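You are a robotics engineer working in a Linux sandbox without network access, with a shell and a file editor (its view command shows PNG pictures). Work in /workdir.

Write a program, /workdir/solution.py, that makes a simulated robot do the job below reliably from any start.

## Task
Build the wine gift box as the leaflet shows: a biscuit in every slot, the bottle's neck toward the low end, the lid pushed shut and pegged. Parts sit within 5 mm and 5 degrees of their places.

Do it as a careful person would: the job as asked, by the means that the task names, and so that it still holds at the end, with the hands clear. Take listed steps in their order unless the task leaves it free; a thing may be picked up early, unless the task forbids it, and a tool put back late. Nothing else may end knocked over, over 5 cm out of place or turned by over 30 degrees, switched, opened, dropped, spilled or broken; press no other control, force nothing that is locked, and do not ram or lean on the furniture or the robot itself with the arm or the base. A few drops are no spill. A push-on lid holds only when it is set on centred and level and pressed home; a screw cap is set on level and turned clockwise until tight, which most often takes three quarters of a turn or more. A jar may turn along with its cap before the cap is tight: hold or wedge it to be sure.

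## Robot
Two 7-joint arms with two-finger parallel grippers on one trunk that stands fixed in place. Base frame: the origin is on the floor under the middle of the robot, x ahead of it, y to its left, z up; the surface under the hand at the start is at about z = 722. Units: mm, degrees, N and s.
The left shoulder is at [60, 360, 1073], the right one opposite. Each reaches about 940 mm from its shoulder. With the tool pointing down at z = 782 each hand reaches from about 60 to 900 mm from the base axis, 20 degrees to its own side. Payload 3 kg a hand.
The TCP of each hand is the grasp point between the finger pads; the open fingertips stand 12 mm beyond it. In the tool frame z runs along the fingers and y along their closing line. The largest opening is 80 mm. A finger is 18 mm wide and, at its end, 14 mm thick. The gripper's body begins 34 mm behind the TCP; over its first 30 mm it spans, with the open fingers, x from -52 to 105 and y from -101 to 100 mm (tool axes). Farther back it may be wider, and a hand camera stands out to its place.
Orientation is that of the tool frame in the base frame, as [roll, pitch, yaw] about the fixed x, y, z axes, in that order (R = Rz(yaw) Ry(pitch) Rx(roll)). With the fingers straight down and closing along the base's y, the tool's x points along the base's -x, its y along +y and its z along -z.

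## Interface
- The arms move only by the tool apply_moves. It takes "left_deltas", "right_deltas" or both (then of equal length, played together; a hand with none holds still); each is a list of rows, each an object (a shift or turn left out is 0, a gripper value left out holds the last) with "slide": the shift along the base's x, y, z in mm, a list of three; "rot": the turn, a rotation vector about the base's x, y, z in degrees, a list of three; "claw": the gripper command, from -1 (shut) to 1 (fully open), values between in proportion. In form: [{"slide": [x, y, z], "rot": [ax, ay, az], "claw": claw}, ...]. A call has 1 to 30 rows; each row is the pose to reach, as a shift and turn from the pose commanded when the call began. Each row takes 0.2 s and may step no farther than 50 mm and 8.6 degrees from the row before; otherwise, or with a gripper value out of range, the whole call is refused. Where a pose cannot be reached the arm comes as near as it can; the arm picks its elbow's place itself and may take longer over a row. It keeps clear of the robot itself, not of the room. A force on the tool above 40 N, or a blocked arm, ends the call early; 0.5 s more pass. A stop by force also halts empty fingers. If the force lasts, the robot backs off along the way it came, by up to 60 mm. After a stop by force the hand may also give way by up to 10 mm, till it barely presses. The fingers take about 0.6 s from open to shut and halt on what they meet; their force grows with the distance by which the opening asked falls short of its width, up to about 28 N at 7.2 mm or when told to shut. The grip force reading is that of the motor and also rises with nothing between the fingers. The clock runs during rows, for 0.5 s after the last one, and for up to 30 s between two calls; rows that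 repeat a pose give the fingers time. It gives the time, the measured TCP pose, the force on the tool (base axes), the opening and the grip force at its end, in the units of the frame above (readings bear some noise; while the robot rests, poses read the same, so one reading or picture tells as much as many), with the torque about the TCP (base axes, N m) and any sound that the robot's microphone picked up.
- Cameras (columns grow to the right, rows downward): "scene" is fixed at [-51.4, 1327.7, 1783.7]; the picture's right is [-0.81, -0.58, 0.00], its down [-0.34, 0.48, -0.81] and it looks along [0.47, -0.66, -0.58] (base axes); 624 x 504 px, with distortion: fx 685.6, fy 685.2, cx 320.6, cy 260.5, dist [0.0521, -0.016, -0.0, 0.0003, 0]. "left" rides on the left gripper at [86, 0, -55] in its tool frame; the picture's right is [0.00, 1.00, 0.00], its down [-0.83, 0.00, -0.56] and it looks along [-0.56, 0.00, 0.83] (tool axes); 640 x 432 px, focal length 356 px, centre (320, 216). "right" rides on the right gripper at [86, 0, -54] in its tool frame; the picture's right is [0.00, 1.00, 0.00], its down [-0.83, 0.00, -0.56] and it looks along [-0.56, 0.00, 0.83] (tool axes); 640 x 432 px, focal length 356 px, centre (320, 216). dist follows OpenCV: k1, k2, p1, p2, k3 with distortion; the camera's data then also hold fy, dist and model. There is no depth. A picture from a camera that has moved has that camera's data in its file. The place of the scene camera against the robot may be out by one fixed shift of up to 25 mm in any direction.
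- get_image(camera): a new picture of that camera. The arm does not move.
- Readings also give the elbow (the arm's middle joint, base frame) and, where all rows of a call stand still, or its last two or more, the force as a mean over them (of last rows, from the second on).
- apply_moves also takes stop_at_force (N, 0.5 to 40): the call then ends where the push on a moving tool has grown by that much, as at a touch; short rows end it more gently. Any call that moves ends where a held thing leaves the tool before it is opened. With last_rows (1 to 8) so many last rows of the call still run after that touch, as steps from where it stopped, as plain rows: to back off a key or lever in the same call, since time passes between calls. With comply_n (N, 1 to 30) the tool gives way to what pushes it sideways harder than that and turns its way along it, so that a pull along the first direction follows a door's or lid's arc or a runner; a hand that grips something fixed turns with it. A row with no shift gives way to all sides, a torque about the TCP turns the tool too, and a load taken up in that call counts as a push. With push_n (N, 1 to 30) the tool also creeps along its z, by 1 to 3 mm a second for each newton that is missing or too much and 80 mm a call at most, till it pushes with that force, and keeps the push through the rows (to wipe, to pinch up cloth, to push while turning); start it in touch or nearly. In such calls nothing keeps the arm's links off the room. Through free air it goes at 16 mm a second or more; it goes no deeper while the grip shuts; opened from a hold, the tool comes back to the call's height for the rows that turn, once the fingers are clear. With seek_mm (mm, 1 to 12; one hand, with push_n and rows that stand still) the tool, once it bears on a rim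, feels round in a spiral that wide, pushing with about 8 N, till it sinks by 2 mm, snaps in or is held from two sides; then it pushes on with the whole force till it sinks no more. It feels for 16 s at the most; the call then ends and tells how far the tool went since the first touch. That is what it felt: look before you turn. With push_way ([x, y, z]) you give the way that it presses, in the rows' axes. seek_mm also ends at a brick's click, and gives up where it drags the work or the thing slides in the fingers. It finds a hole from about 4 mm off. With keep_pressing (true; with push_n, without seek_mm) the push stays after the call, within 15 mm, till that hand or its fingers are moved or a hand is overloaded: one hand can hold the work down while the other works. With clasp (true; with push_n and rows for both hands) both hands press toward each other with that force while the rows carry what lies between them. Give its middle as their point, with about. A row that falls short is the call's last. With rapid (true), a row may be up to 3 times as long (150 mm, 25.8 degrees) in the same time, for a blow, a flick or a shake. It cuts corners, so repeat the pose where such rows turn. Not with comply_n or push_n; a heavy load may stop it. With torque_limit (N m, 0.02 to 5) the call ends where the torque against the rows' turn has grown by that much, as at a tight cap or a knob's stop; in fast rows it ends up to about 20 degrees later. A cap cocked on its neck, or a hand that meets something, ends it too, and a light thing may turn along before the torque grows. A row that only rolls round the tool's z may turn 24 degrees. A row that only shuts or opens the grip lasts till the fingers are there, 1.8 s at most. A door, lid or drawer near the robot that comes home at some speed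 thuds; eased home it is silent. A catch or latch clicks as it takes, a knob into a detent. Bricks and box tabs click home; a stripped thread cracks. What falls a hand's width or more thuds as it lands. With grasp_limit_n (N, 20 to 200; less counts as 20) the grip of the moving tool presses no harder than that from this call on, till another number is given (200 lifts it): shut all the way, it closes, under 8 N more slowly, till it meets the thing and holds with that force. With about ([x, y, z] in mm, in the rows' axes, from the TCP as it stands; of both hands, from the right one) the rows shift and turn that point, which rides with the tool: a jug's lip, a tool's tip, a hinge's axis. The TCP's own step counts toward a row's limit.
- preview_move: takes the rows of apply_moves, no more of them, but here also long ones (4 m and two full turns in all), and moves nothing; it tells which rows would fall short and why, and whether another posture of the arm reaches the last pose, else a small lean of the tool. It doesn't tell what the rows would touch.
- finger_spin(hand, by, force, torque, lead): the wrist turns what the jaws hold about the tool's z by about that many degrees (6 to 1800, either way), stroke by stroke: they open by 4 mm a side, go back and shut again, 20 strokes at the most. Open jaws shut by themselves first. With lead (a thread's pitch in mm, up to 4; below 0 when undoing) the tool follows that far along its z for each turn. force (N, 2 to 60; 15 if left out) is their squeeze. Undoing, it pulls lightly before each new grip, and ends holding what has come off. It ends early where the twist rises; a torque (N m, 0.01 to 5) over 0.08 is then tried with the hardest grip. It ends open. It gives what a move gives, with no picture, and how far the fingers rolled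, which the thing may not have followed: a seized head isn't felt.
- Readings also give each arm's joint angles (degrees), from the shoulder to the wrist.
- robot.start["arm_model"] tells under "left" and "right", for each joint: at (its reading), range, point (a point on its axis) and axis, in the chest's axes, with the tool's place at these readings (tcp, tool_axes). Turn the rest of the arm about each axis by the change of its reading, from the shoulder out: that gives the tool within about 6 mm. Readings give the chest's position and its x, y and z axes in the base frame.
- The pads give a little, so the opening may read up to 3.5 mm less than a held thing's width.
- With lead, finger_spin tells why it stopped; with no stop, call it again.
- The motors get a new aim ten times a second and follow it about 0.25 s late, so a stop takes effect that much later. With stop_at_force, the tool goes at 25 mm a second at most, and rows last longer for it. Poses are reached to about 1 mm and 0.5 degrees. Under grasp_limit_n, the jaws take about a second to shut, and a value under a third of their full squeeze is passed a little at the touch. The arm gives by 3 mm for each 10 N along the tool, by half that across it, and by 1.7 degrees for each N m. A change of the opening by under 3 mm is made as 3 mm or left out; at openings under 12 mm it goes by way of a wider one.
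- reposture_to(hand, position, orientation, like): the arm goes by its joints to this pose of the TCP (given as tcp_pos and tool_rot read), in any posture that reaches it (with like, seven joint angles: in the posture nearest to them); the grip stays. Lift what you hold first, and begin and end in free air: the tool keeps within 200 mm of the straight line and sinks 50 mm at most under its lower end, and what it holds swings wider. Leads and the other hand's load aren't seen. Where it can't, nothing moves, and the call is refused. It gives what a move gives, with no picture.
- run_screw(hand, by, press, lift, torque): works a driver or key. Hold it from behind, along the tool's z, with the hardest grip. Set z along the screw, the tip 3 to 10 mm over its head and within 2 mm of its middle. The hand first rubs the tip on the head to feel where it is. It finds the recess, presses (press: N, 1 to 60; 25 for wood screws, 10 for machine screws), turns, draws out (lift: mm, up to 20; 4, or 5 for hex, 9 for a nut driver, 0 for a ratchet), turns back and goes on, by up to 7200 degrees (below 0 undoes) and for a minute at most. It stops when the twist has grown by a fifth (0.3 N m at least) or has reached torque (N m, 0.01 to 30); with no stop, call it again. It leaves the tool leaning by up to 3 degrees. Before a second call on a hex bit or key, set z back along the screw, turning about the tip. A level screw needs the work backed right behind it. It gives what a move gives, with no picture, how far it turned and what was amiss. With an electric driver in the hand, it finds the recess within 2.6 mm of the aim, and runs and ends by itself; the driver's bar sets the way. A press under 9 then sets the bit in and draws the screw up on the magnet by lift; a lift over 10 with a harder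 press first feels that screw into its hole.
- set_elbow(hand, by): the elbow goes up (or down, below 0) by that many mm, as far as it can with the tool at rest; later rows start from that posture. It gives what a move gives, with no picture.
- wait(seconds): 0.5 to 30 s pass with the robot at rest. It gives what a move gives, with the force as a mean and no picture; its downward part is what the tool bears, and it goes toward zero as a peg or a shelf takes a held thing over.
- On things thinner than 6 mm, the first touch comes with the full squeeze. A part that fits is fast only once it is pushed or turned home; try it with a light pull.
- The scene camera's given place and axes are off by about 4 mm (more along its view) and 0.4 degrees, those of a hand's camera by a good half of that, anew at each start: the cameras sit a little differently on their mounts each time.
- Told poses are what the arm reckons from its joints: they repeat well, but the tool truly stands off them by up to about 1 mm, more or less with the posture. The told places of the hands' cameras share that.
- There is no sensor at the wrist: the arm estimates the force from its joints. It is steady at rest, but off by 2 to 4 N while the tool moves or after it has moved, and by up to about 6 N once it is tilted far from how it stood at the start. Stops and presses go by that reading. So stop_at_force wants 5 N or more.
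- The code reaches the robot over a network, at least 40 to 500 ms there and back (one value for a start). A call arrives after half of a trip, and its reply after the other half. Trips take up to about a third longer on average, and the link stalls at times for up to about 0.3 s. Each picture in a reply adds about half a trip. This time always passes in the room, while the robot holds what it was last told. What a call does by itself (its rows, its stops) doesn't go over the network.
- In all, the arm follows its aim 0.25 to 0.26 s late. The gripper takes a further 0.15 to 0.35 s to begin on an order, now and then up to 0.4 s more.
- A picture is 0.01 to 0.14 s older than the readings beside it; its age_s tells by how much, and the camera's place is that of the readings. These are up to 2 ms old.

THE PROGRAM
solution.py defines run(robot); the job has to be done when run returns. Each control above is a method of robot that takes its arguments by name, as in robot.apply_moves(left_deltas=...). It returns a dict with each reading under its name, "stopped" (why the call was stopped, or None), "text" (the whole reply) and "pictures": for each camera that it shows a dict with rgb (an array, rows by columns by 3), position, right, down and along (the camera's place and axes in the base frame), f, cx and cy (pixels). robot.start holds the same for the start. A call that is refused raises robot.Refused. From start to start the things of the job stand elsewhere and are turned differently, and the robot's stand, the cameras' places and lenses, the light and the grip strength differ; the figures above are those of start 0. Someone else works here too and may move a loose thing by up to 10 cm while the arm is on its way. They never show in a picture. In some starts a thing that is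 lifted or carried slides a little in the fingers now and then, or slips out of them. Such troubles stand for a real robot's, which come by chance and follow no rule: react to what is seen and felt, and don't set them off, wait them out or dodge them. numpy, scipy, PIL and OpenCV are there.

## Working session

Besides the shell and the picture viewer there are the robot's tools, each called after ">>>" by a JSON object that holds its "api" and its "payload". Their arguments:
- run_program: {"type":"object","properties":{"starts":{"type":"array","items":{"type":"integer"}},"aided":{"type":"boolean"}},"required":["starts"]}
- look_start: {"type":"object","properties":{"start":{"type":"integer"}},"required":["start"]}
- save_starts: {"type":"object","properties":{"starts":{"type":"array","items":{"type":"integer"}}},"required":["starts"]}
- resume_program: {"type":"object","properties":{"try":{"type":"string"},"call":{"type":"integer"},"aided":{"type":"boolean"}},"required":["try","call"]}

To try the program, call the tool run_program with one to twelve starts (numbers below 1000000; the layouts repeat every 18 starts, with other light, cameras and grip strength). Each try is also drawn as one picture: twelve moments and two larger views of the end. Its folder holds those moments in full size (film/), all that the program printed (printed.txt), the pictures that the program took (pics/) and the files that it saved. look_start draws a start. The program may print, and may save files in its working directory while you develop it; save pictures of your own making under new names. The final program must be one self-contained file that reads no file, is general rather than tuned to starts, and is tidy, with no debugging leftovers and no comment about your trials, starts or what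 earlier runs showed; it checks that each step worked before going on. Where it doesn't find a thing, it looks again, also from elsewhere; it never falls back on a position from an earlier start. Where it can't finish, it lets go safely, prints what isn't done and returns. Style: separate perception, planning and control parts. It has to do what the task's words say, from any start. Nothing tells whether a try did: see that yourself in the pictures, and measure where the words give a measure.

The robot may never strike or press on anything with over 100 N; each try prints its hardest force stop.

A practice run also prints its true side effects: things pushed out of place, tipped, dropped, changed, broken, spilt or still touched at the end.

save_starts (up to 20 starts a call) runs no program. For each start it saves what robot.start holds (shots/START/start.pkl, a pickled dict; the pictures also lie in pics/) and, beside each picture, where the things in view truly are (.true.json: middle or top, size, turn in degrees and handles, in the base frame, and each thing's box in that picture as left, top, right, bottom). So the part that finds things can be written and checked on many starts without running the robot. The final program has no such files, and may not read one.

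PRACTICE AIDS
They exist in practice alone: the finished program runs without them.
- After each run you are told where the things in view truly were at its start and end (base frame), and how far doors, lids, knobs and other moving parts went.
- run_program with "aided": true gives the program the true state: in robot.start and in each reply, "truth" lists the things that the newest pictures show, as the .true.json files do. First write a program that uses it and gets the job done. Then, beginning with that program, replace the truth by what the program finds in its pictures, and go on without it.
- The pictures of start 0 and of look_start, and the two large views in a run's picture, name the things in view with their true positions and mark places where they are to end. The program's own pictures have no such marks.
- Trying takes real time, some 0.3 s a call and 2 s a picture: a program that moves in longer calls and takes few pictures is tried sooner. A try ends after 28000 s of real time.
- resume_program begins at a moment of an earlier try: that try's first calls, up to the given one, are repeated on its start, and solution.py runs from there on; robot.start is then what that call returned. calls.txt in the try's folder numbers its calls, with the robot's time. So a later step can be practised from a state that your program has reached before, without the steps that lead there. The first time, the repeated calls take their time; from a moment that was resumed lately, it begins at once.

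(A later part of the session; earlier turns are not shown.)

View /workdir/runs/018_start2/film.png

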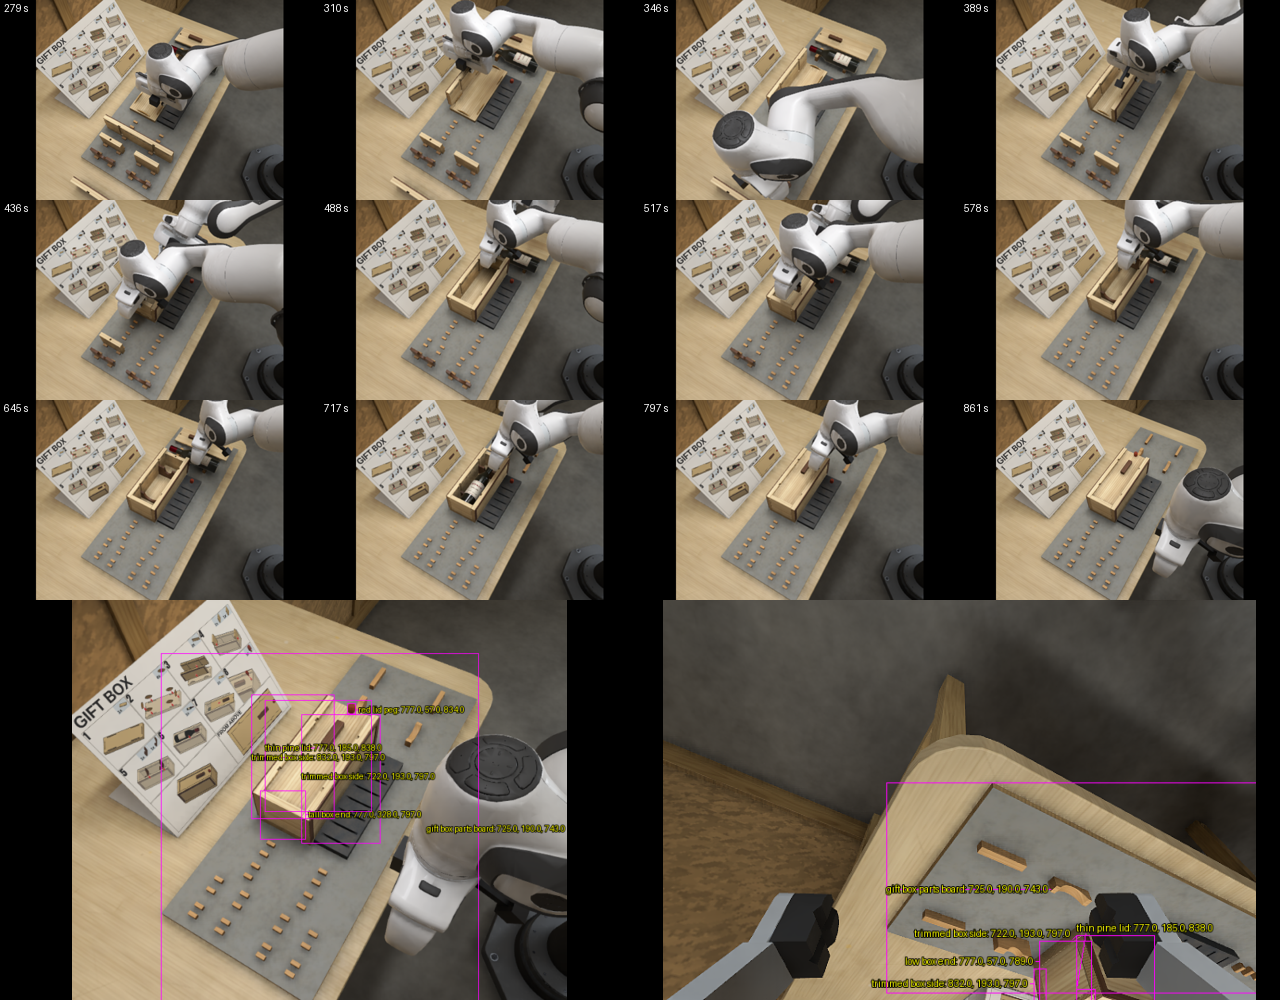

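```bash
cd /workdir && ls . dev; wc -l src/*; cat src/a_geometry.py src/b_shapes.py
```

```text
.:
dev
old
pics
runs
shots
solution.py
src
start0

dev:
build.py
debug.py
ik.py
l.sh
lib0.py
meas.py
mont.py
ortho.py
ov.py
s.sh
v.py
vis.py
   80 src/a_geometry.py
  257 src/b_shapes.py
  301 src/c_vision.py
  207 src/d_plan.py
  125 src/e_hand.py
  170 src/f_eyes.py
  302 src/g_job.py
 1442 total
"""Builds the wine gift box: bottom, biscuits, sides, ends, yokes, bottle, lid and peg."""
from copy import copy
from dataclasses import dataclass
from itertools import islice, product

import cv2
import numpy as np
from scipy.ndimage import gaussian_filter, gaussian_filter1d, maximum_filter, maximum_filter1d, uniform_filter1d
from scipy.optimize import least_squares
from scipy.spatial.transform import Rotation

# ======================================================================================
# Geometry: poses are 4 x 4 matrices, in mm and degrees
# ======================================================================================

X, Y, Z = np.eye(3)
inv = np.linalg.inv
norm = np.linalg.norm


def pose(x=0.0, y=0.0, z=0.0, roll=0.0, pitch=0.0, yaw=0.0):
    frame = np.eye(4)
    frame[:3, :3] = Rotation.from_euler("xyz", [roll, pitch, yaw], degrees=True).as_matrix()
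    frame[:3, 3] = x, y, z
    return frame


def nudge(step):
    """The pose for a shift and a rotation vector."""
    frame = np.eye(4)
    frame[:3, :3] = Rotation.from_rotvec(np.array(step[3:], float), degrees=True).as_matrix()
    frame[:3, 3] = step[:3]
    return frame


def offset(origin, frame):
    """Shift and rotation vector that lead from one pose to another, in the first one's axes."""
    step = inv(origin) @ frame
    return np.r_[step[:3, 3], Rotation.from_matrix(step[:3, :3]).as_rotvec(degrees=True)]


def difference(start, goal):
    """Shift and rotation vector that lead from one pose to another, in the base's axes."""
    turn = Rotation.from_matrix(goal[:3, :3] @ start[:3, :3].T)
    return np.r_[goal[:3, 3] - start[:3, 3], turn.as_rotvec(degrees=True)]


def moved(frame, step):
    """A pose after a shift, and a turn if one is given, in the base's axes."""
    frame = frame.copy()
    frame[:3, 3] += step[:3]
    if len(step) > 3:
        frame[:3, :3] = nudge(step)[:3, :3] @ frame[:3, :3]
    return frame


def at_height(frame, z):
    return moved(frame, Z * (z - frame[2, 3]))


def place(frame, points):
    return np.asarray(points, float) @ frame[:3, :3].T + frame[:3, 3]


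def unit(vectors):
    return vectors / (norm(vectors, axis=-1, keepdims=True) + 1e-12)


def heading(frame):
    return float(np.degrees(np.arctan2(frame[1, 0], frame[0, 0])))


def levelled(frame):
    return pose(*frame[:3, 3], yaw=heading(frame))


def wrapped(angle):
    return (angle + 180.0) % 360.0 - 180.0


# ======================================================================================
# Perception: what the kit's parts look like
# ======================================================================================

BRIGHT, DARK, EITHER = 1, -1, 0


class Shape:
    """A part's visible edges, cut into short pieces, and the blocks that it fills.

    An edge row holds start, end, the normal of its face, the way into that face,
    and whether the face looks brighter or darker than what lies beside it.
    """

    def __init__(self, piece=9.0):
        self.piece = piece
        self.edges = np.zeros((0, 13))
        self.blocks = []
        self.rods = []

    def block(self, x, y, z):
        self.blocks.append((np.eye(4), *np.array([sorted(x), sorted(y), sorted(z)], float).T))

    def rod(self, start, end, radius, tone=EITHER):
        self.rods.append((np.array(start, float), np.array(end, float), radius, tone))

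    def pieces(self, start, end, normal, inward, tone):
        count = max(1, round(norm(np.subtract(end, start)) / self.piece))
        cuts = np.linspace(start, end, count + 1)
        return np.c_[cuts[:-1], cuts[1:], np.tile(np.r_[normal, inward, tone], (count, 1))]

    def line(self, start, end, normal, inward, tone):
        self.edges = np.r_[self.edges, self.pieces(start, end, normal, inward, tone)]

    def face(self, corners, normal, tone=EITHER):
        """The rim of a flat face."""
        corners = np.array(corners, float)
        following = np.roll(corners, -1, axis=0)
        sense = np.sign(np.cross(corners, following).sum(0) @ normal)
        for start, end in zip(corners, following):
            self.line(start, end, normal, sense * unit(np.cross(normal, end - start)), tone)

    def top(self, x, y, z, tone):
        self.face([(x[0], y[0], z), (x[1], y[0], z), (x[1], y[1], z), (x[0], y[1], z)], Z, tone)

    def disc(self, x, y, z, radius, tone):
        angles = np.radians(np.arange(0, 360, 30))
        self.face([(x + radius * np.cos(a), y + radius * np.sin(a), z) for a in angles], Z, tone)

    def broad_faces(self, half_profile, half_thickness):
        """Both faces of an upright plate whose profile is mirrored in x."""
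        profile = [*half_profile, *((-x, z) for x, z in reversed(half_profile) if x)]
        for way in (-1, 1):
            self.face([(x, way * half_thickness, z) for x, z in profile], way * Y)

    def narrow_faces(self, x, y, z):
        """The upright edges of a plate's two narrow faces."""
        for way in (-1, 1):
            for edge, inward in ((y[0], Y), (y[1], -Y)):
                self.line((way * x, edge, z[0]), (way * x, edge, z[1]), way * X, inward, EITHER)

    def edges_from(self, eye):
        """All edges, with the outlines that the round parts have from this point."""
        edges = [self.edges]
        for start, end, radius, tone in self.rods:
            axis = unit(end - start)
            toward = eye - start - axis * ((eye - start) @ axis)
            cosine = min(radius / (norm(toward) + 1e-9), 1.0)
            for way in (-1, 1):
                out = cosine * unit(toward) + way * np.sqrt(1 - cosine ** 2) * np.cross(axis, unit(toward))
                edges.append(self.pieces(start + radius * out, end + radius * out, unit(toward), -out, tone))
        return np.concatenate(edges)

    def hull(self, spacing=8.0):
        """Points all over the blocks' surfaces."""
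        points = []
        for _, low, high in self.blocks:
            axes = [np.linspace(a, b, int(np.ceil((b - a) / spacing)) + 1) for a, b in zip(low, high)]
            grid = np.stack(np.meshgrid(*axes), -1).reshape(-1, 3)
            points.append(grid[((grid == low) | (grid == high)).any(1)])
        return np.concatenate(points)


class Group:
    """Several posed shapes taken as one, in the frame of a given origin."""

    def __init__(self, bodies, origin):
        self.members = [(shape, inv(origin) @ frame) for shape, frame in bodies]
        self.blocks = [(frame @ own, low, high) for shape, frame in self.members for own, low, high in shape.blocks]

    def edges_from(self, eye):
        rows = []
        for shape, frame in self.members:
            edges, turn = shape.edges_from(place(inv(frame), eye)), frame[:3, :3].T
            rows.append(np.c_[place(frame, edges[:, :3]), place(frame, edges[:, 3:6]),
                              edges[:, 6:9] @ turn, edges[:, 9:12] @ turn, edges[:, 12]])
        return np.concatenate(rows)


def span(half, middle=0.0):
    return middle - half, middle + half


# The box's frame lies in the middle of the bottom's top face, with x toward the low end.
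BOARD_THICKNESS, BOTTOM_THICKNESS, RACK_HEIGHT = 12.0, 18.0, 16.0
SIDE_Y, SIDE_SLOT_X, END_X, YOKE_X = 53.5, 85.0, 135.5, 72.0
RIM_Z, EAR_Z, GROOVE_Z, BISCUIT_Z = 90.0, 14.7, (74.8, 82.0), 11.5
PIN_LENGTH, PEG_LENGTH, PEG_HOLE = 15.0, 33.0, (-50.0, -100.0)


def board_shape():
    shape = Shape(piece=16.0)
    shape.top(span(160), span(400), 0, DARK)
    shape.block(span(160), span(400), (-BOARD_THICKNESS, 0))
    shape.top(span(38, -50), span(130, 5), RACK_HEIGHT, DARK)
    shape.disc(*PEG_HOLE, RACK_HEIGHT, 3.5, DARK)
    shape.block(span(38, -50), span(130, 5), (0, RACK_HEIGHT))
    return shape


def bottom_shape():
    shape = Shape()
    shape.top(span(143), span(61), 0, BRIGHT)
    shape.block(span(143), span(61), (-BOTTOM_THICKNESS, 0))
    shape.narrow_faces(143, span(61), (-BOTTOM_THICKNESS, 0))
    for way in (-1, 1):
        shape.line((way * 143, -61, -BOTTOM_THICKNESS), (way * 143, 61, -BOTTOM_THICKNESS), way * X, Z, EITHER)
        shape.top(span(2.25, way * END_X), span(31.5), 0, DARK)
        for y in (-SIDE_Y, SIDE_Y):
            shape.top(span(31.5, way * SIDE_SLOT_X), span(2.25, y), 0, DARK)
    return shape


def biscuit_shape():
    shape = Shape()
    xs = np.linspace(-24, 24, 9)
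    rim = np.c_[xs, np.zeros(9), np.sqrt(39.84 ** 2 - xs ** 2) - 28.34]
    for start, end in zip(rim, rim[1:]):
        normal = unit(np.cross(end - start, Y))
        for way in (-1, 1):
            shape.line(start + 2 * way * Y, end + 2 * way * Y, normal, -way * Y, EITHER)
    for length, height in ((24, 3.4), (14, 8.9), (4, 11.3)):
        shape.block(span(length), span(2), span(height))
    return shape


def side_shape():
    """The trim is on the -y face."""
    shape = Shape()
    grooves = [(x + dx, y, RIM_Z) for x in (YOKE_X, -YOKE_X) for dx, y in ((5, 7.5), (5, 3.5), (-5, 3.5), (-5, 7.5))]
    shape.face([(-143, -7.5, RIM_Z), (143, -7.5, RIM_Z), (143, 7.5, RIM_Z), *grooves, (-143, 7.5, RIM_Z)], Z, BRIGHT)
    for way in (-1, 1):
        shape.line((way * 143, 7.5, 0), (way * 143, 7.5, GROOVE_Z[0]), Y, -way * X, EITHER)
        shape.line((way * 143, -7.5, 0), (way * 143, -7.5, RIM_Z), way * X, Y, BRIGHT)
        shape.line((way * 143, 7.5, 0), (way * 143, 7.5, GROOVE_Z[0]), unit(way * X - Y), -Y, EITHER)
        shape.line((way * 143, -10, 0), (way * 143, -10, RIM_Z), unit(-way * X - Y / 4), -way * X, DARK)
        for y, facing in ((-10, way), (-7.5, -way)):
            shape.line((way * 131, y, 0), (way * 131, y, 78), unit(facing * X - Y / 4), way * X, DARK)
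        for edge in (-1, 1):
            x = way * YOKE_X + 4.9 * edge
            shape.line((x, 7.5, 18), (x, 7.5, 72), Y, edge * X, EITHER)
    shape.line((-131, -10, 78), (131, -10, 78), -Y, Z, DARK)
    shape.line((-125, -7.5, 0), (125, -7.5, 0), -Y, Z, EITHER)
    shape.line((-143, 7.5, 0), (143, 7.5, 0), Y, Z, EITHER)
    shape.line((-143, 7.5, GROOVE_Z[1]), (143, 7.5, GROOVE_Z[1]), Y, Z, BRIGHT)
    shape.block(span(143), (-7.5, 3.5), (0, RIM_Z))
    shape.block(span(143), (-10, -7.5), (78, RIM_Z))
    for x in ((-143, -77), (-67, 67), (77, 143)):
        shape.block(x, (3.5, 7.5), (0, RIM_Z))
    return shape


def end_shape(height, holed):
    shape = Shape(piece=7.0)
    shape.top(span(45.5), span(7.5), height, BRIGHT)
    shape.broad_faces([(45.5, 0), (45.5, height)], 7.5)
    shape.narrow_faces(45.5, span(7.5), (0, height))
    shape.block(span(45.5), span(7.5), (0, height))
    if holed:
        shape.disc(0, 0, height, 3.75, DARK)
    return shape


def yoke_shape(height, horn, radius, floor):
    shape = Shape(piece=6.0)
    cradle = [(radius * np.sin(a), floor + radius * (1 - np.cos(a))) for a in np.radians([75, 60, 45, 30, 15, 0])]
    shape.broad_faces([(0, 0), (45.2, 0), (45.2, EAR_Z), (49.2, EAR_Z), (49.2, height), (horn, height), *cradle], 4.5)
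    shape.narrow_faces(49.2, span(4.4), (EAR_Z + 2, height))
    for way in (-1, 1):
        shape.top((way * horn, way * 49.2), span(4.4), height, EITHER)
        shape.block((way * horn, way * 49.2), span(4.4), (EAR_Z, height))
    shape.block(span(45.2), span(4.4), (0, floor))
    return shape


def bottle_shape():
    """The neck points along x."""
    shape = Shape(piece=12.0)
    shape.rod((-115, 0, 0), (22, 0, 0), 28.5)
    shape.rod((64, 0, 0), (118, 0, 0), 13.2)
    ring = np.array([(0, np.sin(a), np.cos(a)) for a in np.radians(np.arange(-60, 61, 15))])
    for x, radius, inward, tone in ((-82, 28.5, X, BRIGHT), (-11, 28.5, -X, BRIGHT), (82, 13.2, X, EITHER)):
        for start, end in zip(ring, ring[1:]):
            shape.line(x * X + radius * start, x * X + radius * end, unit(start + end), inward, tone)
    for width, height in ((20, 20), (27, 8), (8, 27)):
        shape.block((-120, 30), span(width), span(height))
    shape.block((30, 120), span(9), span(9))
    return shape


def lid_shape():
    shape = Shape(piece=10.0)
    shape.top(span(135), span(49.5), 6, BRIGHT)
    shape.disc(127.5, 0, 6, 4, DARK)
    shape.top(span(34, 45), span(8), 22, DARK)
    shape.block(span(135), span(49.5), (0, 6))
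    shape.block(span(35, 45), span(9), (6, 22))
    return shape


def peg_shape():
    shape = Shape(piece=4.0)
    shape.rod((0, 0, PIN_LENGTH + 1), (0, 0, PEG_LENGTH - 3), 7.9)
    shape.rod((0, 0, 2), (0, 0, PIN_LENGTH - 1), 2.75)
    shape.disc(0, 0, PEG_LENGTH, 6.2, EITHER)
    shape.block(span(5.5), span(5.5), (PIN_LENGTH, PEG_LENGTH))
    shape.block(span(1.9), span(1.9), (0, PIN_LENGTH))
    return shape


def hand_shape(gap, margin=0.0):
    """Fingers, body, camera and wrist in the tool's frame."""
    shape = Shape()
    for way in (-1, 1):
        for z, thickness in (((-9, 12 + margin), 14.5), ((-17, -9), 21), ((-34, -17), 26.5)):
            shape.block(span(9 + margin), (way * (gap / 2 - margin / 2), way * (gap / 2 + thickness + margin)), z)
    shape.block(span(23), span(101), (-70, -32))
    shape.block(span(32), span(101), (-115, -70))
    shape.block((-53, -23), span(18), (-85, -32))
    shape.block((55, 106), span(19), (-100, -32))
    shape.block(span(60), span(60), (-200, -115))
    return shape


def pad_shape(y):
    """The line where a finger's dark pad meets its pale body, in the tool's frame."""
    shape = Shape(piece=3.0)
    shape.line((8, y, 10.5), (8, y, -1.5), X, -np.sign(y) * Y, DARK)
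    return shape


BOARD, BOTTOM, BISCUIT, SIDE = board_shape(), bottom_shape(), biscuit_shape(), side_shape()
TALL_END, LOW_END = end_shape(RIM_Z, False), end_shape(74, True)
BODY_YOKE, NECK_YOKE = yoke_shape(39.5, 31.7, 30, 11.6), yoke_shape(54.5, 17.8, 15.3, 27.5)
BOTTLE, LID, PEG = bottle_shape(), lid_shape(), peg_shape()
```

```bash
cd /workdir && cat src/c_vision.py
```

```text
# ======================================================================================
# Perception: fitting shapes to pictures
# ======================================================================================

PROFILE_STEP = 0.5


def camera_pose(picture):
    frame = np.eye(4)
    axes = np.array([picture["right"], picture["down"], picture["along"]], float).T
    frame[:3, :3] = Rotation.from_matrix(axes).as_matrix()
    frame[:3, 3] = picture["position"]
    return frame


class View:
    """A hand camera's picture, with the tool's pose, the camera's mount on it and the hands that block the sight."""

    def __init__(self, picture, tool, mount, hands):
        self.rgb = np.asarray(picture["rgb"], np.float32)
        self.focal = np.array([picture["f"], picture.get("fy", picture["f"])])
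        self.centre = np.array([picture["cx"], picture["cy"]]) - 0.5
        self.lens = np.asarray(picture.get("dist", np.zeros(5)), float)
        self.tool, self.mount, self.hands = tool, mount, hands

    @property
    def camera(self):
        return self.tool @ self.mount

    def project(self, points):
        local = place(inv(self.camera), points)
        flat = local[..., :2] / np.maximum(local[..., 2:], 1.0)
        square = np.minimum((flat ** 2).sum(-1, keepdims=True), 2.0)
        return flat * (1 + self.lens[0] * square + self.lens[1] * square ** 2) * self.focal + self.centre

    def ray(self, pixel):
        flat = (np.asarray(pixel, float) - self.centre) / self.focal
        square = flat @ flat
        flat = flat / (1 + self.lens[0] * square + self.lens[1] * square ** 2)
        return unit(self.camera[:3, :3] @ np.r_[flat, 1.0])

    def shows(self, points, border=3):
        pixels = self.project(points)
        ahead = place(inv(self.camera), points)[..., 2] > 15
        return ahead & ((pixels > border) & (pixels < np.array(self.rgb.shape[1::-1]) - border)).all(-1)

    def colours(self, pixels):
        grid = pixels.reshape(-1, pixels.shape[-2], 2).astype(np.float32)
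        values = cv2.remap(self.rgb, grid, None, cv2.INTER_LINEAR, borderMode=cv2.BORDER_REPLICATE)
        return values.reshape(*pixels.shape[:-1], 3)

    def hidden(self, points, bodies):
        """Which points lie behind a hand or one of these (shape, pose) bodies."""
        covered = np.zeros(len(points), bool)
        for shape, frame in [*bodies, *self.hands]:
            for own, low, high in shape.blocks:
                back = inv(frame @ own)
                eye = place(back, self.camera[:3, 3])
                sight = place(back, points) - eye + 1e-9
                near, far = (low + 0.3 - eye) / sight, (high - 0.3 - eye) / sight
                enters, leaves = np.minimum(near, far).max(1), np.maximum(near, far).min(1)
                covered |= (enters < leaves) & (enters < 1) & (enters > 0)
        return covered


class Probe:
    """How sharply a picture changes across each visible edge piece of a posed shape."""

    def __init__(self, view, shape, frame, others, spread):
        eye = place(inv(frame), view.camera[:3, 3])
        edges = shape.edges_from(eye)
        ends = place(frame, edges[:, :6].reshape(-1, 3))
        seen = view.shows(ends) & ~view.hidden(ends, [*others, (shape, frame)])
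        facing = (unit(eye - edges[:, :3]) * edges[:, 6:9]).sum(1) > 0.2
        long_enough = norm(np.diff(view.project(ends).reshape(-1, 2, 2), axis=1)[:, 0], axis=1) > 2
        edges = edges[seen.reshape(-1, 2).all(1) & facing & long_enough]
        self.view, self.count = view, len(edges)
        if not self.count:
            return
        self.points = (edges[:, :3] + edges[:, 3:6]) / 2
        self.pixels = view.project(place(frame, self.points))
        dots = view.project(place(frame, np.linspace(edges[:, :3], edges[:, 3:6], 11, axis=1)[:, 1:-1]))
        normals = unit(dots[:, -1] - dots[:, 0]) @ np.array([[0, 1], [-1, 0]])
        inward = view.project(place(frame, self.points + 0.2 * edges[:, 9:12])) - self.pixels
        self.normals = normals * np.sign((normals * inward).sum(1))[:, None]
        self.rates = np.stack([self.shift(frame @ nudge(0.01 * step)) / 0.01 for step in np.eye(6)], 1)
        self.reach = int(min(np.max(np.abs(self.rates) @ spread) + 5, 70))
        self.steps = np.arange(-self.reach, self.reach + 0.1, PROFILE_STEP)
        across = self.steps[None, None, :, None] * self.normals[:, None, None]
        colours = view.colours(dots[:, :, None] + across).mean(1)
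        slope = gaussian_filter1d(colours, 1.4, axis=1, order=1, mode="nearest") / PROFILE_STEP
        tone, grey = edges[:, 12:], slope.mean(2)
        change = np.hypot(grey, 1.5 * norm(slope - grey[..., None], axis=2))
        self.slope = np.where(tone == EITHER, change, np.maximum(tone * grey, 0))
        contrast = self.slope / (uniform_filter1d(colours.mean(2), 13, axis=1) + 25)
        self.strength = contrast ** 2 / (contrast ** 2 + 0.035 ** 2)

    def shift(self, frame):
        """How far each piece moves across itself in the picture when the shape takes this pose."""
        return ((self.view.project(place(frame, self.points)) - self.pixels) * self.normals).sum(1)

    def peaks(self):
        inner = self.slope[:, 1:-1]
        tops = (inner >= self.slope[:, :-2]) & (inner > self.slope[:, 2:])
        return np.pad(tops, ((0, 0), (1, 1))) * self.strength

    def scores(self, steps, cell):
        """The edge strength that the shape gathers after each of these small steps."""
        peaks = self.peaks()
        widths = np.round(norm(self.rates * cell, axis=1) / 2 / PROFILE_STEP).astype(int)
        total = np.zeros(len(steps), np.float32)
        for row, rate, width in zip(peaks, self.rates, widths):
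            row = gaussian_filter1d(maximum_filter1d(row, 2 * width + 3), 1.0)
            total += np.interp(steps @ rate, self.steps, row, left=0, right=0)
        return total

    def nearest(self, window):
        """For each piece the place of the best edge within the window, and that edge's strength."""
        merit = self.peaks() * np.exp(-0.5 * (self.steps / (0.7 * window)) ** 2) * (np.abs(self.steps) <= window)
        rows, best = np.arange(self.count), np.clip(merit.argmax(1), 1, len(self.steps) - 2)
        before, top, after = (self.slope[rows, best + k] for k in (-1, 0, 1))
        fraction = np.clip(0.5 * (before - after) / np.minimum(before - 2 * top + after, -1e-6), -1, 1)
        return self.steps[best] + fraction * PROFILE_STEP, self.strength[rows, best] * (merit.max(1) > 0)


@dataclass
class Fit:
    frame: np.ndarray
    visible: int = 0
    matched: float = 0.0
    doubt: np.ndarray = None
    marks: tuple = ()

    @property
    def support(self):
        """The share of the visible edge pieces that the picture bears out."""
        return self.matched / max(self.visible, 1)

    def good(self, support=0.5, pieces=8):
        return bool(self.support >= support and self.matched >= pieces)


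def probes_of(views, shape, frame, others, spread):
    probes = [Probe(view, shape, frame, others, spread) for view in views]
    return [probe for probe in probes if probe.count]


def best_step(probes, spread, cells=40000):
    """Searches the poses within the spread, first coarsely and then finely, for the best edge score."""
    rates = np.percentile(np.abs(np.concatenate([probe.rates for probe in probes])), 90, axis=0)
    best, extent = np.zeros(6), np.array(spread, float)
    for _ in range(2):
        grain = 0.7
        while np.prod(2 * np.round(extent * rates / grain) + 1) > cells:
            grain *= 1.15
        halves = np.round(extent * rates / grain).astype(int)
        cell = np.where(halves > 0, extent / np.maximum(halves, 1), 0)
        axes = [middle + size * np.arange(-half, half + 1) for middle, size, half in zip(best, cell, halves)]
        steps = np.stack(np.meshgrid(*axes, indexing="ij"), -1).reshape(-1, 6)
        score = sum(probe.scores(steps, cell) for probe in probes)
        score = score - 0.02 * score.max() * ((steps / (spread + 1e-6)) ** 2).sum(1)
        best = steps[score.argmax()]
        if grain < 1:
            break
        extent = np.minimum(extent, 2 * grain / (rates + 1e-6))
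    return best


def fit_shape(views, shape, guess, spread, others=(), pivot=np.eye(4)):
    """Finds a shape's pose near a guess; spread bounds the shift and turn about the pivot, in its axes."""
    spread = np.array(spread, float)
    shape = Group([(shape, np.eye(4))], pivot)
    guess = guess @ pivot
    probes = probes_of(views, shape, guess, others, spread)
    if not probes:
        return Fit(guess @ inv(pivot), doubt=spread)
    frame = guess @ nudge(best_step(probes, spread))
    prior = np.diag(1 / (0.5 * spread + 1e-4) ** 2)
    for window in (3.0, 2.0, 1.5, 1.5):
        probes = probes_of(views, shape, frame, others, np.zeros(6))
        if not probes:
            return Fit(guess @ inv(pivot), doubt=spread)
        found = [probe.nearest(window) for probe in probes]
        misses, strengths = (np.concatenate(part) for part in zip(*found))
        rates = np.concatenate([probe.rates for probe in probes])
        step = np.zeros(6)
        for _ in range(6):
            left = misses - rates @ step
            weights = strengths / (1 + (left / (0.3 * window)) ** 2) ** 2 / 0.6 ** 2
            information = rates.T @ (weights[:, None] * rates) + prior
            step = np.linalg.solve(information, rates.T @ (weights * misses) - prior @ offset(guess, frame))
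        frame = frame @ nudge(step)
    marks = [(probe.view, place(pivot, probe.points), probe.pixels + miss[:, None] * probe.normals,
              probe.normals, strength) for probe, (miss, strength) in zip(probes, found)]
    matched = (np.minimum(2 * strengths, 1) * (np.abs(left) < 1.0)).sum()
    return Fit(frame @ inv(pivot), len(misses), matched, np.sqrt(np.diag(inv(information))), marks)


def calibrate(mount, fits):
    """The camera's mount, and the pose of a level thing, that best explain its edges as seen from many sides."""
    frame = levelled(fits[0].frame)

    def unpack(values):
        return mount @ nudge(values[:6]), frame @ pose(*values[6:9], yaw=values[9])

    def misses(values):
        trial, thing = unpack(values)
        errors = [values[:3] / 10, values[3:6] / 2]
        for view, points, pixels, normals, strengths in (mark for fit in fits for mark in fit.marks):
            view.mount = trial
            errors.append(((view.project(place(thing, points)) - pixels) * normals).sum(1) * strengths)
        return np.concatenate(errors)

    return unpack(least_squares(misses, np.zeros(10), loss="soft_l1", f_scale=0.5).x)


def centred_on_fingers(view, gap):
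    """The camera's mount, shifted sideways so that the fingers are where the picture shows them."""
    view = copy(view)
    view.hands = []
    fits = [fit_shape([view], pad_shape(way * (gap / 2 + 9.8)), view.tool, (0, 4, 0, 0, 0, 0)) for way in (-1, 1)]
    shift = np.mean([offset(view.tool, fit.frame)[1] for fit in fits])
    log("   fingers", np.array([(offset(view.tool, fit.frame)[1], fit.matched) for fit in fits]).ravel())  #D
    return pose(y=-shift) @ view.mount if all(fit.good(0.7, 3) for fit in fits) else view.mount


# ======================================================================================
# Perception: searching far and wide
# ======================================================================================

DIRECTIONS = 16


def edge_maps(views, xs, ys, z):
    """For each direction, how clearly the pictures brighten that way on a level plane."""
    fine = [np.linspace(axis[0], axis[-1], 2 * len(axis) - 1) for axis in (xs, ys)]
    points = np.stack([*np.meshgrid(*fine, indexing="ij"), np.full((len(fine[0]), len(fine[1])), z)], -1)
    maps = np.zeros((DIRECTIONS, len(xs), len(ys)), np.float32)
    for view in views:
        shade = gaussian_filter(np.log(view.colours(view.project(points)).mean(-1) + 25), 0.8)
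        along_x, along_y = np.gradient(shade)
        square = along_x ** 2 + along_y ** 2
        strength = view.shows(points, 8) * square / (square + 0.04 ** 2)
        angle = np.degrees(np.arctan2(along_y, along_x))
        for k, layer in enumerate(maps):
            facing = strength * (np.abs(wrapped(angle - 360 * k / DIRECTIONS)) < 20)
            np.maximum(layer, maximum_filter(facing, 3)[::2, ::2], out=layer)
    return maps


def candidates(views, shape, middle, radius, cell, count):
    """The level poses round a point and as high as it, at any heading, where the shape's top edges fit best."""
    edges = shape.edges_from(1000 * Z)
    edges = edges[edges[:, 8] > 0.75]
    edges = edges[::len(edges) // 90 + 1]
    points, levels = (edges[:, :2] + edges[:, 3:5]) / 2, 2 * np.round((edges[:, 2] + edges[:, 5]) / 4)
    inward = np.degrees(np.arctan2(edges[:, 10], edges[:, 9]))
    extent = norm(points, axis=1).max()
    inner, border = int(radius / cell), int(extent / cell) + 2
    xs, ys = (centre + cell * np.arange(-inner - border, inner + border + 1) for centre in middle[:2])
    maps = {level: edge_maps(views, xs, ys, middle[2] + level) for level in set(levels)}
    size, found = 2 * inner + 1, []
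    for yaw in np.arange(0, 360, min(6.0, np.degrees(1.3 * cell / extent))):
        cells = border + np.round(points @ pose(yaw=yaw)[:2, :2].T / cell).astype(int)
        ways = np.round((inward + yaw) * DIRECTIONS / 360).astype(int)
        score = np.zeros((size, size), np.float32)
        for (i, j), way, level, tone in zip(cells, ways, levels, edges[:, 12]):
            bright, dark = (maps[level][(way + turn) % DIRECTIONS, i:i + size, j:j + size]
                            for turn in (0, DIRECTIONS // 2))
            score += bright if tone == BRIGHT else dark if tone == DARK else np.maximum(bright, dark)
        tops = np.argwhere((score == maximum_filter(score, 9)) & (score > 0.8 * score.max()))[:20]
        found += [(score[i, j], xs[border + i], ys[border + j], yaw) for i, j in tops]
    chosen = []
    for _, x, y, yaw in sorted(found, reverse=True):
        if len(chosen) < count and all(np.hypot(x - u, y - v) > 3 * cell or abs(wrapped(yaw - w)) > 15
                                       for u, v, w in chosen):
            chosen.append((x, y, yaw))
    return [pose(x, y, middle[2], yaw=yaw) for x, y, yaw in chosen]


def best_fit(views, shape, guesses, spread, others=(), pivot=np.eye(4)):
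    fits = [fit_shape(views, shape, guess, spread, others, pivot) for guess in guesses]
    return max(fits, key=lambda fit: fit.matched * fit.support, default=Fit(np.eye(4)))


def red_spots(view, z):
    """The points at this height behind the picture's orange-red spots of about the peg's size."""
    red, green, blue = np.moveaxis(cv2.GaussianBlur(view.rgb, (0, 0), 1.0) + 4, -1, 0)
    mask = (red > 1.45 * green) & (red > green + 25) & (red - green > 0.74 * (red - blue))
    count, labels, stats, middles = cv2.connectedComponentsWithStats(mask.astype(np.uint8))
    eye, spots = view.camera[:3, 3], []
    for label in range(1, count):
        (width, height, area), ray = stats[label, 2:], view.ray(middles[label])
        distance = (z - eye[2]) / min(ray[2], -1e-3)
        scale = distance * (ray @ view.camera[:3, 2]) ** 1.5 / view.focal[0]
        if 80 < area * scale ** 2 < 800 and max(width, height) * scale < 60 and distance < 600:
            if np.median((red / green)[labels == label]) < 3.3:
                spots.append(eye + distance * ray)
    return spots
```

```bash
cd /workdir && cat src/d_plan.py src/e_hand.py
```

```text
# ======================================================================================
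# Planning: the kit, where each part belongs, and how a hand gets there
# ======================================================================================

TABLE_Z = 722.0
DOWN = pose(roll=180, yaw=180)
WRIST_YAWS = (-190.0, 100.0)
LEANS = (0, -12, 12, -25, 25, -33, 33, 42)
SHOULDERS = {"left": np.array([60.0, 360.0, 1073.0]), "right": np.array([60.0, -360.0, 1073.0])}
ARM_LENGTH, WRIST_BEHIND, WRIST_ASIDE = 713.0, 207.0, 88.0


def tool_pose(x=0.0, y=0.0, z=0.0, yaw=0.0, lean=0.0):
    """Fingers down; at yaw 0 the camera is on the robot's side, and a positive lean raises it."""
    return pose(x, y, z, pitch=lean, yaw=yaw) @ DOWN


def tool_yaw(tool):
    """The tool's yaw, counted round the middle of the wrist's range."""
    return wrapped(heading(tool @ DOWN) - np.mean(WRIST_YAWS)) + np.mean(WRIST_YAWS)


def within_reach(arm, tool):
    """Whether the wrist is near enough to the shoulder, and within its range of turning."""
    shoulder = place(inv(tool), SHOULDERS[arm])
    stretch = np.hypot(shoulder[2] + WRIST_BEHIND, norm(shoulder[:2]) - WRIST_ASIDE)
    return stretch < ARM_LENGTH and WRIST_YAWS[0] < tool_yaw(tool) < WRIST_YAWS[1]


def leaned(grip, lean):
    """A grip turned about the pads, with the fingertips no lower than before."""
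    rise = 5 * np.cos(np.radians(lean)) + 9 * abs(np.sin(np.radians(lean))) - 5
    return moved(grip @ pose(z=7, pitch=lean) @ pose(z=-7), rise * Z)


def viewpoint(mount, target, bearing, elevation, distance):
    """The tool's pose from which its camera looks along the bearing and down at a point."""
    tool = tool_pose(yaw=bearing, lean=elevation - 61)
    sight = pose(pitch=elevation, yaw=bearing)[:3, 0]
    return moved(tool, target - distance * sight - (tool @ mount)[:3, 3])


def headroom(points, bodies, margin):
    """How high the points are over the table and over all that stands under them, or within the margin of that."""
    room = points[:, 2].min() - TABLE_Z
    for shape, frame in bodies:
        local = place(inv(frame), points)
        for _, low, high in shape.blocks:
            over = ((local[:, :2] > low[:2] - margin) & (local[:, :2] < high[:2] + margin)).all(1)
            if over.any():
                room = min(room, local[over, 2].min() - high[2])
    return room


def crossing(start, goal):
    """Poses from one to the other that keep the wrist within its range."""
    if abs(tool_yaw(goal) - tool_yaw(start)) < 150:
        return [start, goal]
    return [start, tool_pose(*(start[:3, 3] + goal[:3, 3]) / 2, (tool_yaw(start) + tool_yaw(goal)) / 2), goal]


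def route(hull, start, goal, bodies, clearance=14.0):
    """Poses that lead up, across and down, so that the hull, given in the tool's frame, passes over all bodies."""
    across = crossing(at_height(start, 0), at_height(goal, 0))
    height = 0.0
    for first, last in zip(across, across[1:]):
        step = difference(first, last)
        for share in np.linspace(0, 1, 2 + int(norm(step[:3]) / 16 + norm(step[3:]) / 5)):
            height = max(height, clearance - headroom(place(moved(first, share * step), hull), bodies, 10.0))
    path = [start, *crossing(*(at_height(end, max(height, end[2, 3])) for end in (start, goal))), goal]
    return [frame for last, frame in zip(path, path[1:]) if norm(difference(last, frame)) > 0.01] or [goal]


@dataclass(eq=False)
class Place:
    """Where a part is put. It meets a rim or slot at each gate, a height over its final one."""
    base: "Part"
    frame: np.ndarray
    gates: tuple = ()
    release: float = 0.0        # the height at which the hand can go no deeper and lets go
    watched: bool = False       # by the other hand's camera, too


@dataclass(eq=False)
class Part:
    name: str
    shape: Shape
    home: np.ndarray            # its holder, in the board's frame
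    seat: Place = None
    grip: np.ndarray = None     # the tool's pose, in the part's frame
    width: float = 0.0          # between the fingers
    turns: tuple = (0,)         # the turns about z that leave it the same
    frame: np.ndarray = None    # where it is thought to be
    seated: bool = False

    @property
    def opening(self):
        return min(self.width + (14 if self.width < 12 else 22), 80)

    @property
    def letting_go(self):
        return self.width + (10 if self.width < 40 else 2.5)

    def alike(self, frame, other):
        """The pose that the part could as well be said to have, and that is turned least from the other."""
        return min((frame @ pose(yaw=turn) for turn in self.turns), key=lambda f: norm(offset(other, f)[3:]))


class Kit:
    def __init__(self):
        both = (0, 180)
        self.board = Part("board", BOARD, pose())
        self.bottom = box = Part("bottom", BOTTOM, pose(75, 0, BOTTOM_THICKNESS, yaw=-90), turns=both)
        slots = [pose(SIDE_SLOT_X, SIDE_Y, yaw=180), pose(END_X, yaw=90), pose(SIDE_SLOT_X, -SIDE_Y),
                 pose(-SIDE_SLOT_X, SIDE_Y, yaw=180), pose(-END_X, yaw=90), pose(-SIDE_SLOT_X, -SIDE_Y, yaw=180)]
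        self.biscuits = [Part(f"biscuit {k + 1}", BISCUIT, pose(-50, 34 * k - 55, 15.5), Place(box, slot, (BISCUIT_Z,)),
                              tool_pose(z=15), 4, both) for k, slot in enumerate(slots)]
        self.sides = [Part(name, SIDE, pose(0, home), Place(box, seat, (BISCUIT_Z,), watched=True),
                           tool_pose(0, -1.25, 80), 17.5)
                      for name, home, seat in (("far side", 250.3, pose(0, SIDE_Y, yaw=180)),
                                               ("near side", 195.3, pose(0, -SIDE_Y)))]
        self.ends = [Part(name, shape, pose(75 * way, 308), Place(box, pose(END_X * way, yaw=90), (RIM_Z, BISCUIT_Z), 0, True),
                          tool_pose(z=height), 15, both)
                     for name, shape, way, height in (("tall end", TALL_END, -1, 84), ("low end", LOW_END, 1, 68))]
        self.yokes = [Part(name, shape, pose(75 * way, 365),
                           Place(box, pose(YOKE_X * way, yaw=90), (RIM_Z, RIM_Z - EAR_Z), 59.5 - height, True),
                           tool_pose(x, 0, height), 9, both)
                      for name, shape, way, x, height in (("body yoke", BODY_YOKE, -1, -33, 41),
                                                          ("neck yoke", NECK_YOKE, 1, -28, 57))]
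        self.bottle = Part("bottle", BOTTLE, pose(0, -215, 35), Place(box, pose(z=40.4), (78,), 34, True),
                           tool_pose(-42, 0, 8), 57)
        self.lid = Part("lid", LID, pose(0, -335, 14), Place(box, pose(7.7, 0, GROOVE_Z[0])), tool_pose(66, 0, 21), 18)
        self.peg = Part("peg", PEG, pose(*PEG_HOLE, RACK_HEIGHT - PIN_LENGTH),
                        Place(box, pose(END_X, 0, GROOVE_Z[0] + 6 - PIN_LENGTH, yaw=90), (PIN_LENGTH,), watched=True),
                        tool_pose(z=31), 15.8, (0, -30, 30, -60, 60, -90, 90, -120, -150, 180))
        self.peg_holder = Place(self.board, self.peg.home, (PIN_LENGTH,))
        self.parking = [Place(self.board, pose(-45, y, -BOARD_THICKNESS)) for y in (480, 550)]
        self.order = [*self.biscuits, *self.sides, *self.ends, *self.yokes, self.bottle, self.lid, self.peg]
        self.parts = [self.board, self.bottom, *self.order]

    def as_delivered(self):
        """The board with all parts in their holders, as one shape."""
        return Group([(part.shape, part.home) for part in self.parts if part is not self.peg], np.eye(4))

    def lay_out(self, board):
        for part in self.parts[:-1]:
            part.frame = board @ part.home

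    def joined(self, base):
        """A part and all that is seated on it."""
        return [base] + [part for part in self.order if part.seated and part.seat.base is base]

    def relocate(self, base, frame):
        change = frame @ inv(base.frame)
        for part in self.joined(base):
            part.frame = change @ part.frame

    def bodies(self, *without):
        return [(part.shape, part.frame) for part in self.parts if part not in without and part.frame is not None]

    def walls(self, x, z):
        """The points of the far and the near side's inner faces at this place along the box, in the box's frame."""
        return [place(inv(self.bottom.frame) @ side.frame, (x * side.seat.frame[0, 0], 7.5, z)) for side in self.sides]

    def target(self, part, where, rise=0.0):
        """The part's pose at a height over its place; between the sides it is centred on them as they stand."""
        frame = moved(where.frame, rise * Z)
        if where is part.seat and part in (*self.ends, *self.yokes):
            far, near = self.walls(frame[0, 3], np.clip(rise + EAR_Z, 0, RIM_Z))
            frame[1, 3] = (far[1] + near[1]) / 2
            if part in self.yokes:
                frame = pose((far[0] + near[0]) / 2, *frame[1:3, 3], yaw=np.degrees(np.arctan2(*(far - near)[1::-1])))
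        return where.base.frame @ frame

    def height(self, part, where):
        """How high over its place the part is, taken at the higher end of its foot."""
        reach = min(part.shape.hull()[:, 0].max(), SIDE_SLOT_X)
        return place(inv(self.target(part, where)) @ part.frame, [reach * X, -reach * X])[:, 2].max()

    def grips(self, arm, part, where, bodies):
        """All pairs of a grip and a turn at the place with which the hand touches nothing else, the best first."""
        taking, leaving = hand_shape(part.opening).hull(), hand_shape(part.letting_go).hull()
        goal = where.base.frame @ moved(where.frame, where.release * Z)

        def clear(tool, hull):
            return within_reach(arm, tool) and headroom(place(tool, hull), bodies, 1.5) > 0.8

        for lean in LEANS:
            for turn, flip in product(part.turns, (0, 180) if len(part.turns) == 1 else (0,)):
                grip = pose(yaw=turn) @ leaned(part.grip @ pose(yaw=flip), lean)
                if clear(part.frame @ grip, taking):
                    for spin in part.turns:
                        if clear(goal @ pose(yaw=spin - turn) @ grip, leaving):
                            yield grip, spin - turn

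    def peg_in_the_way(self):
        """Whether the peg stands so near the bottom that it hinders the work or is shut in by the finished box."""
        peg, box = self.peg, self.bottom.frame
        built = [(side.shape, moved(box @ side.seat.frame, self.pull())) for side in self.sides]
        beside = np.abs(place(inv(box), peg.frame[:3, 3])[:2]) - (143, 61)
        return beside.max() < 50 or not any(self.grips("left", peg, peg.seat, [(BOARD, self.board.frame), *built]))

    def pull(self):
        """The shift that brings the bottom up to the biscuit rack, where the arm reaches all its slots."""
        return self.board.frame[:3, 0] * (52.5 - place(inv(self.board.frame), self.bottom.frame[:3, 3])[0])


# ======================================================================================
# Control: one hand
# ======================================================================================

ROW_TIME, ROWS_PER_CALL = 0.2, 30
LAG_NOISE = np.array([0.8, 0.8, 1.2, 0.2, 0.2, 0.2])


class Trouble(Exception):
    """A step did not go as planned."""


class Blocked(Trouble):
    """The hand met something, or could not reach its goal."""


class Dropped(Trouble):
    """The held part left the fingers."""


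class Hand:
    """Moves one hand. Its pose, tool, is the commanded one, which is steadier than the readings."""

    def __init__(self, robot, name):
        self.robot, self.name = robot, name
        self.reading = robot.start
        self.tool = self.measured
        self.mount = inv(self.tool) @ camera_pose(robot.start["pictures"][name])
        self.load = None            # the part in the fingers
        self.hold = np.eye(4)       # its pose in the tool's frame

    @property
    def measured(self):
        return pose(*self.reading[self.name + "_tcp_pos"], *self.reading[self.name + "_tool_rot"])

    @property
    def gap(self):
        return self.reading[self.name + "_finger_gap"]

    def hull(self, gap=0.0):
        """Points on the hand and on its load, in the tool's frame."""
        points = hand_shape(max(gap, self.gap)).hull()
        return np.r_[points, place(self.hold, self.load.shape.hull())] if self.load else points

    def rows(self, frames):
        rows, turn = [], np.zeros(3)
        for frame in frames:
            shift, rot = np.split(difference(self.tool, frame), 2)
            turn = min((rot, rot - 360 * unit(rot)), key=lambda option: norm(option - turn))
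            rows.append({"slide": shift.tolist(), "rot": turn.tolist()})
        return rows

    def reaches(self, goals):
        """Whether the arm can follow these poses, with a little to spare."""
        rows = self.rows([moved(goal, 4 * X) for goal in goals])
        return "fall short" not in self.robot.preview_move(**{self.name + "_deltas": rows})["text"]

    def play(self, frames, gap=None, **options):
        """Runs one call through these poses; returns whether the hand got to the last."""
        rows = self.rows(frames)
        if gap is not None:
            rows[0]["claw"] = float(np.clip(gap / 40 - 1, -1, 1))
        self.reading = self.robot.apply_moves(**{self.name + "_deltas": rows}, **options)
        stopped, step = self.reading["stopped"], difference(self.tool, frames[-1])
        arrived = not stopped and norm(difference(frames[-1], self.measured)[:3]) < 8
        if arrived:
            self.tool = frames[-1]
        elif stopped and "row's line" in stopped and norm(step[3:]) < 0.5:
            way = unit(step[:3])
            self.tool = moved(self.tool, way * (difference(self.tool, self.measured)[:3] @ way))
        else:
            self.tool = self.measured
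        trace(self, rows, options)  #D
        if self.load:
            part = self.load
            part.frame = self.tool @ self.hold
            if self.gap < 0.4 * part.width or self.gap < part.width - 6:
                self.load = None
                raise Dropped(f"the {part.name} slipped out of the fingers")
        return arrived

    def follow(self, goals, speed=200.0, turn=40.0, rest=0, gap=None, **options):
        """Moves through the poses on straight lines; returns whether the hand got to the last."""
        path = [self.tool]
        for goal in goals:
            start = path[-1]
            step = difference(start, goal)
            count = int(np.ceil(max(norm(step[:3]) / speed, norm(step[3:]) / turn, 1e-3) / ROW_TIME))
            paces = np.r_[0.3, 0.7, np.ones(count - 2), 0.7, 0.3] if count > 2 else np.ones(count)
            path += [moved(start, share * step) for share in np.cumsum(paces) / paces.sum()]
        path += path[-1:] * rest
        return all(self.play(path[first:first + ROWS_PER_CALL], gap if first == 1 else None, **options)
                   for first in range(1, len(path), ROWS_PER_CALL))

    def move(self, *goals, **options):
        """Moves through free air."""
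        if not self.follow(goals, **options):
            raise Blocked(f"the {self.name} hand was stopped: {self.reading['stopped'] or 'out of reach'}")
        lag = difference(self.tool, self.measured)
        self.tool = moved(self.tool, lag - np.clip(lag, -LAG_NOISE, LAG_NOISE))
        if self.load:
            self.load.frame = self.tool @ self.hold

    def feel(self, shift, speed, force):
        """Moves slowly till the force is met; returns how far the hand stays short."""
        goal = moved(self.tool, shift)
        self.follow([goal], speed=speed, stop_at_force=force)
        return difference(self.measured, goal)[:3] @ unit(shift)

    def open(self, gap):
        self.load = None
        self.play([self.tool], gap)

    def close_on(self, part):
        """Shuts the fingers; returns whether they hold something as wide as the part."""
        any(self.play([self.tool], 0.0) for _ in range(3))
        self.play([self.tool] * 2)
        if -3.6 <= self.gap - part.width <= 1.5 and self.gap > 0.45 * part.width:
            self.load, self.hold = part, inv(self.tool) @ part.frame
        return self.load is part

    def picture(self):
        return self.robot.get_image(camera=self.name)["pictures"][self.name]
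```

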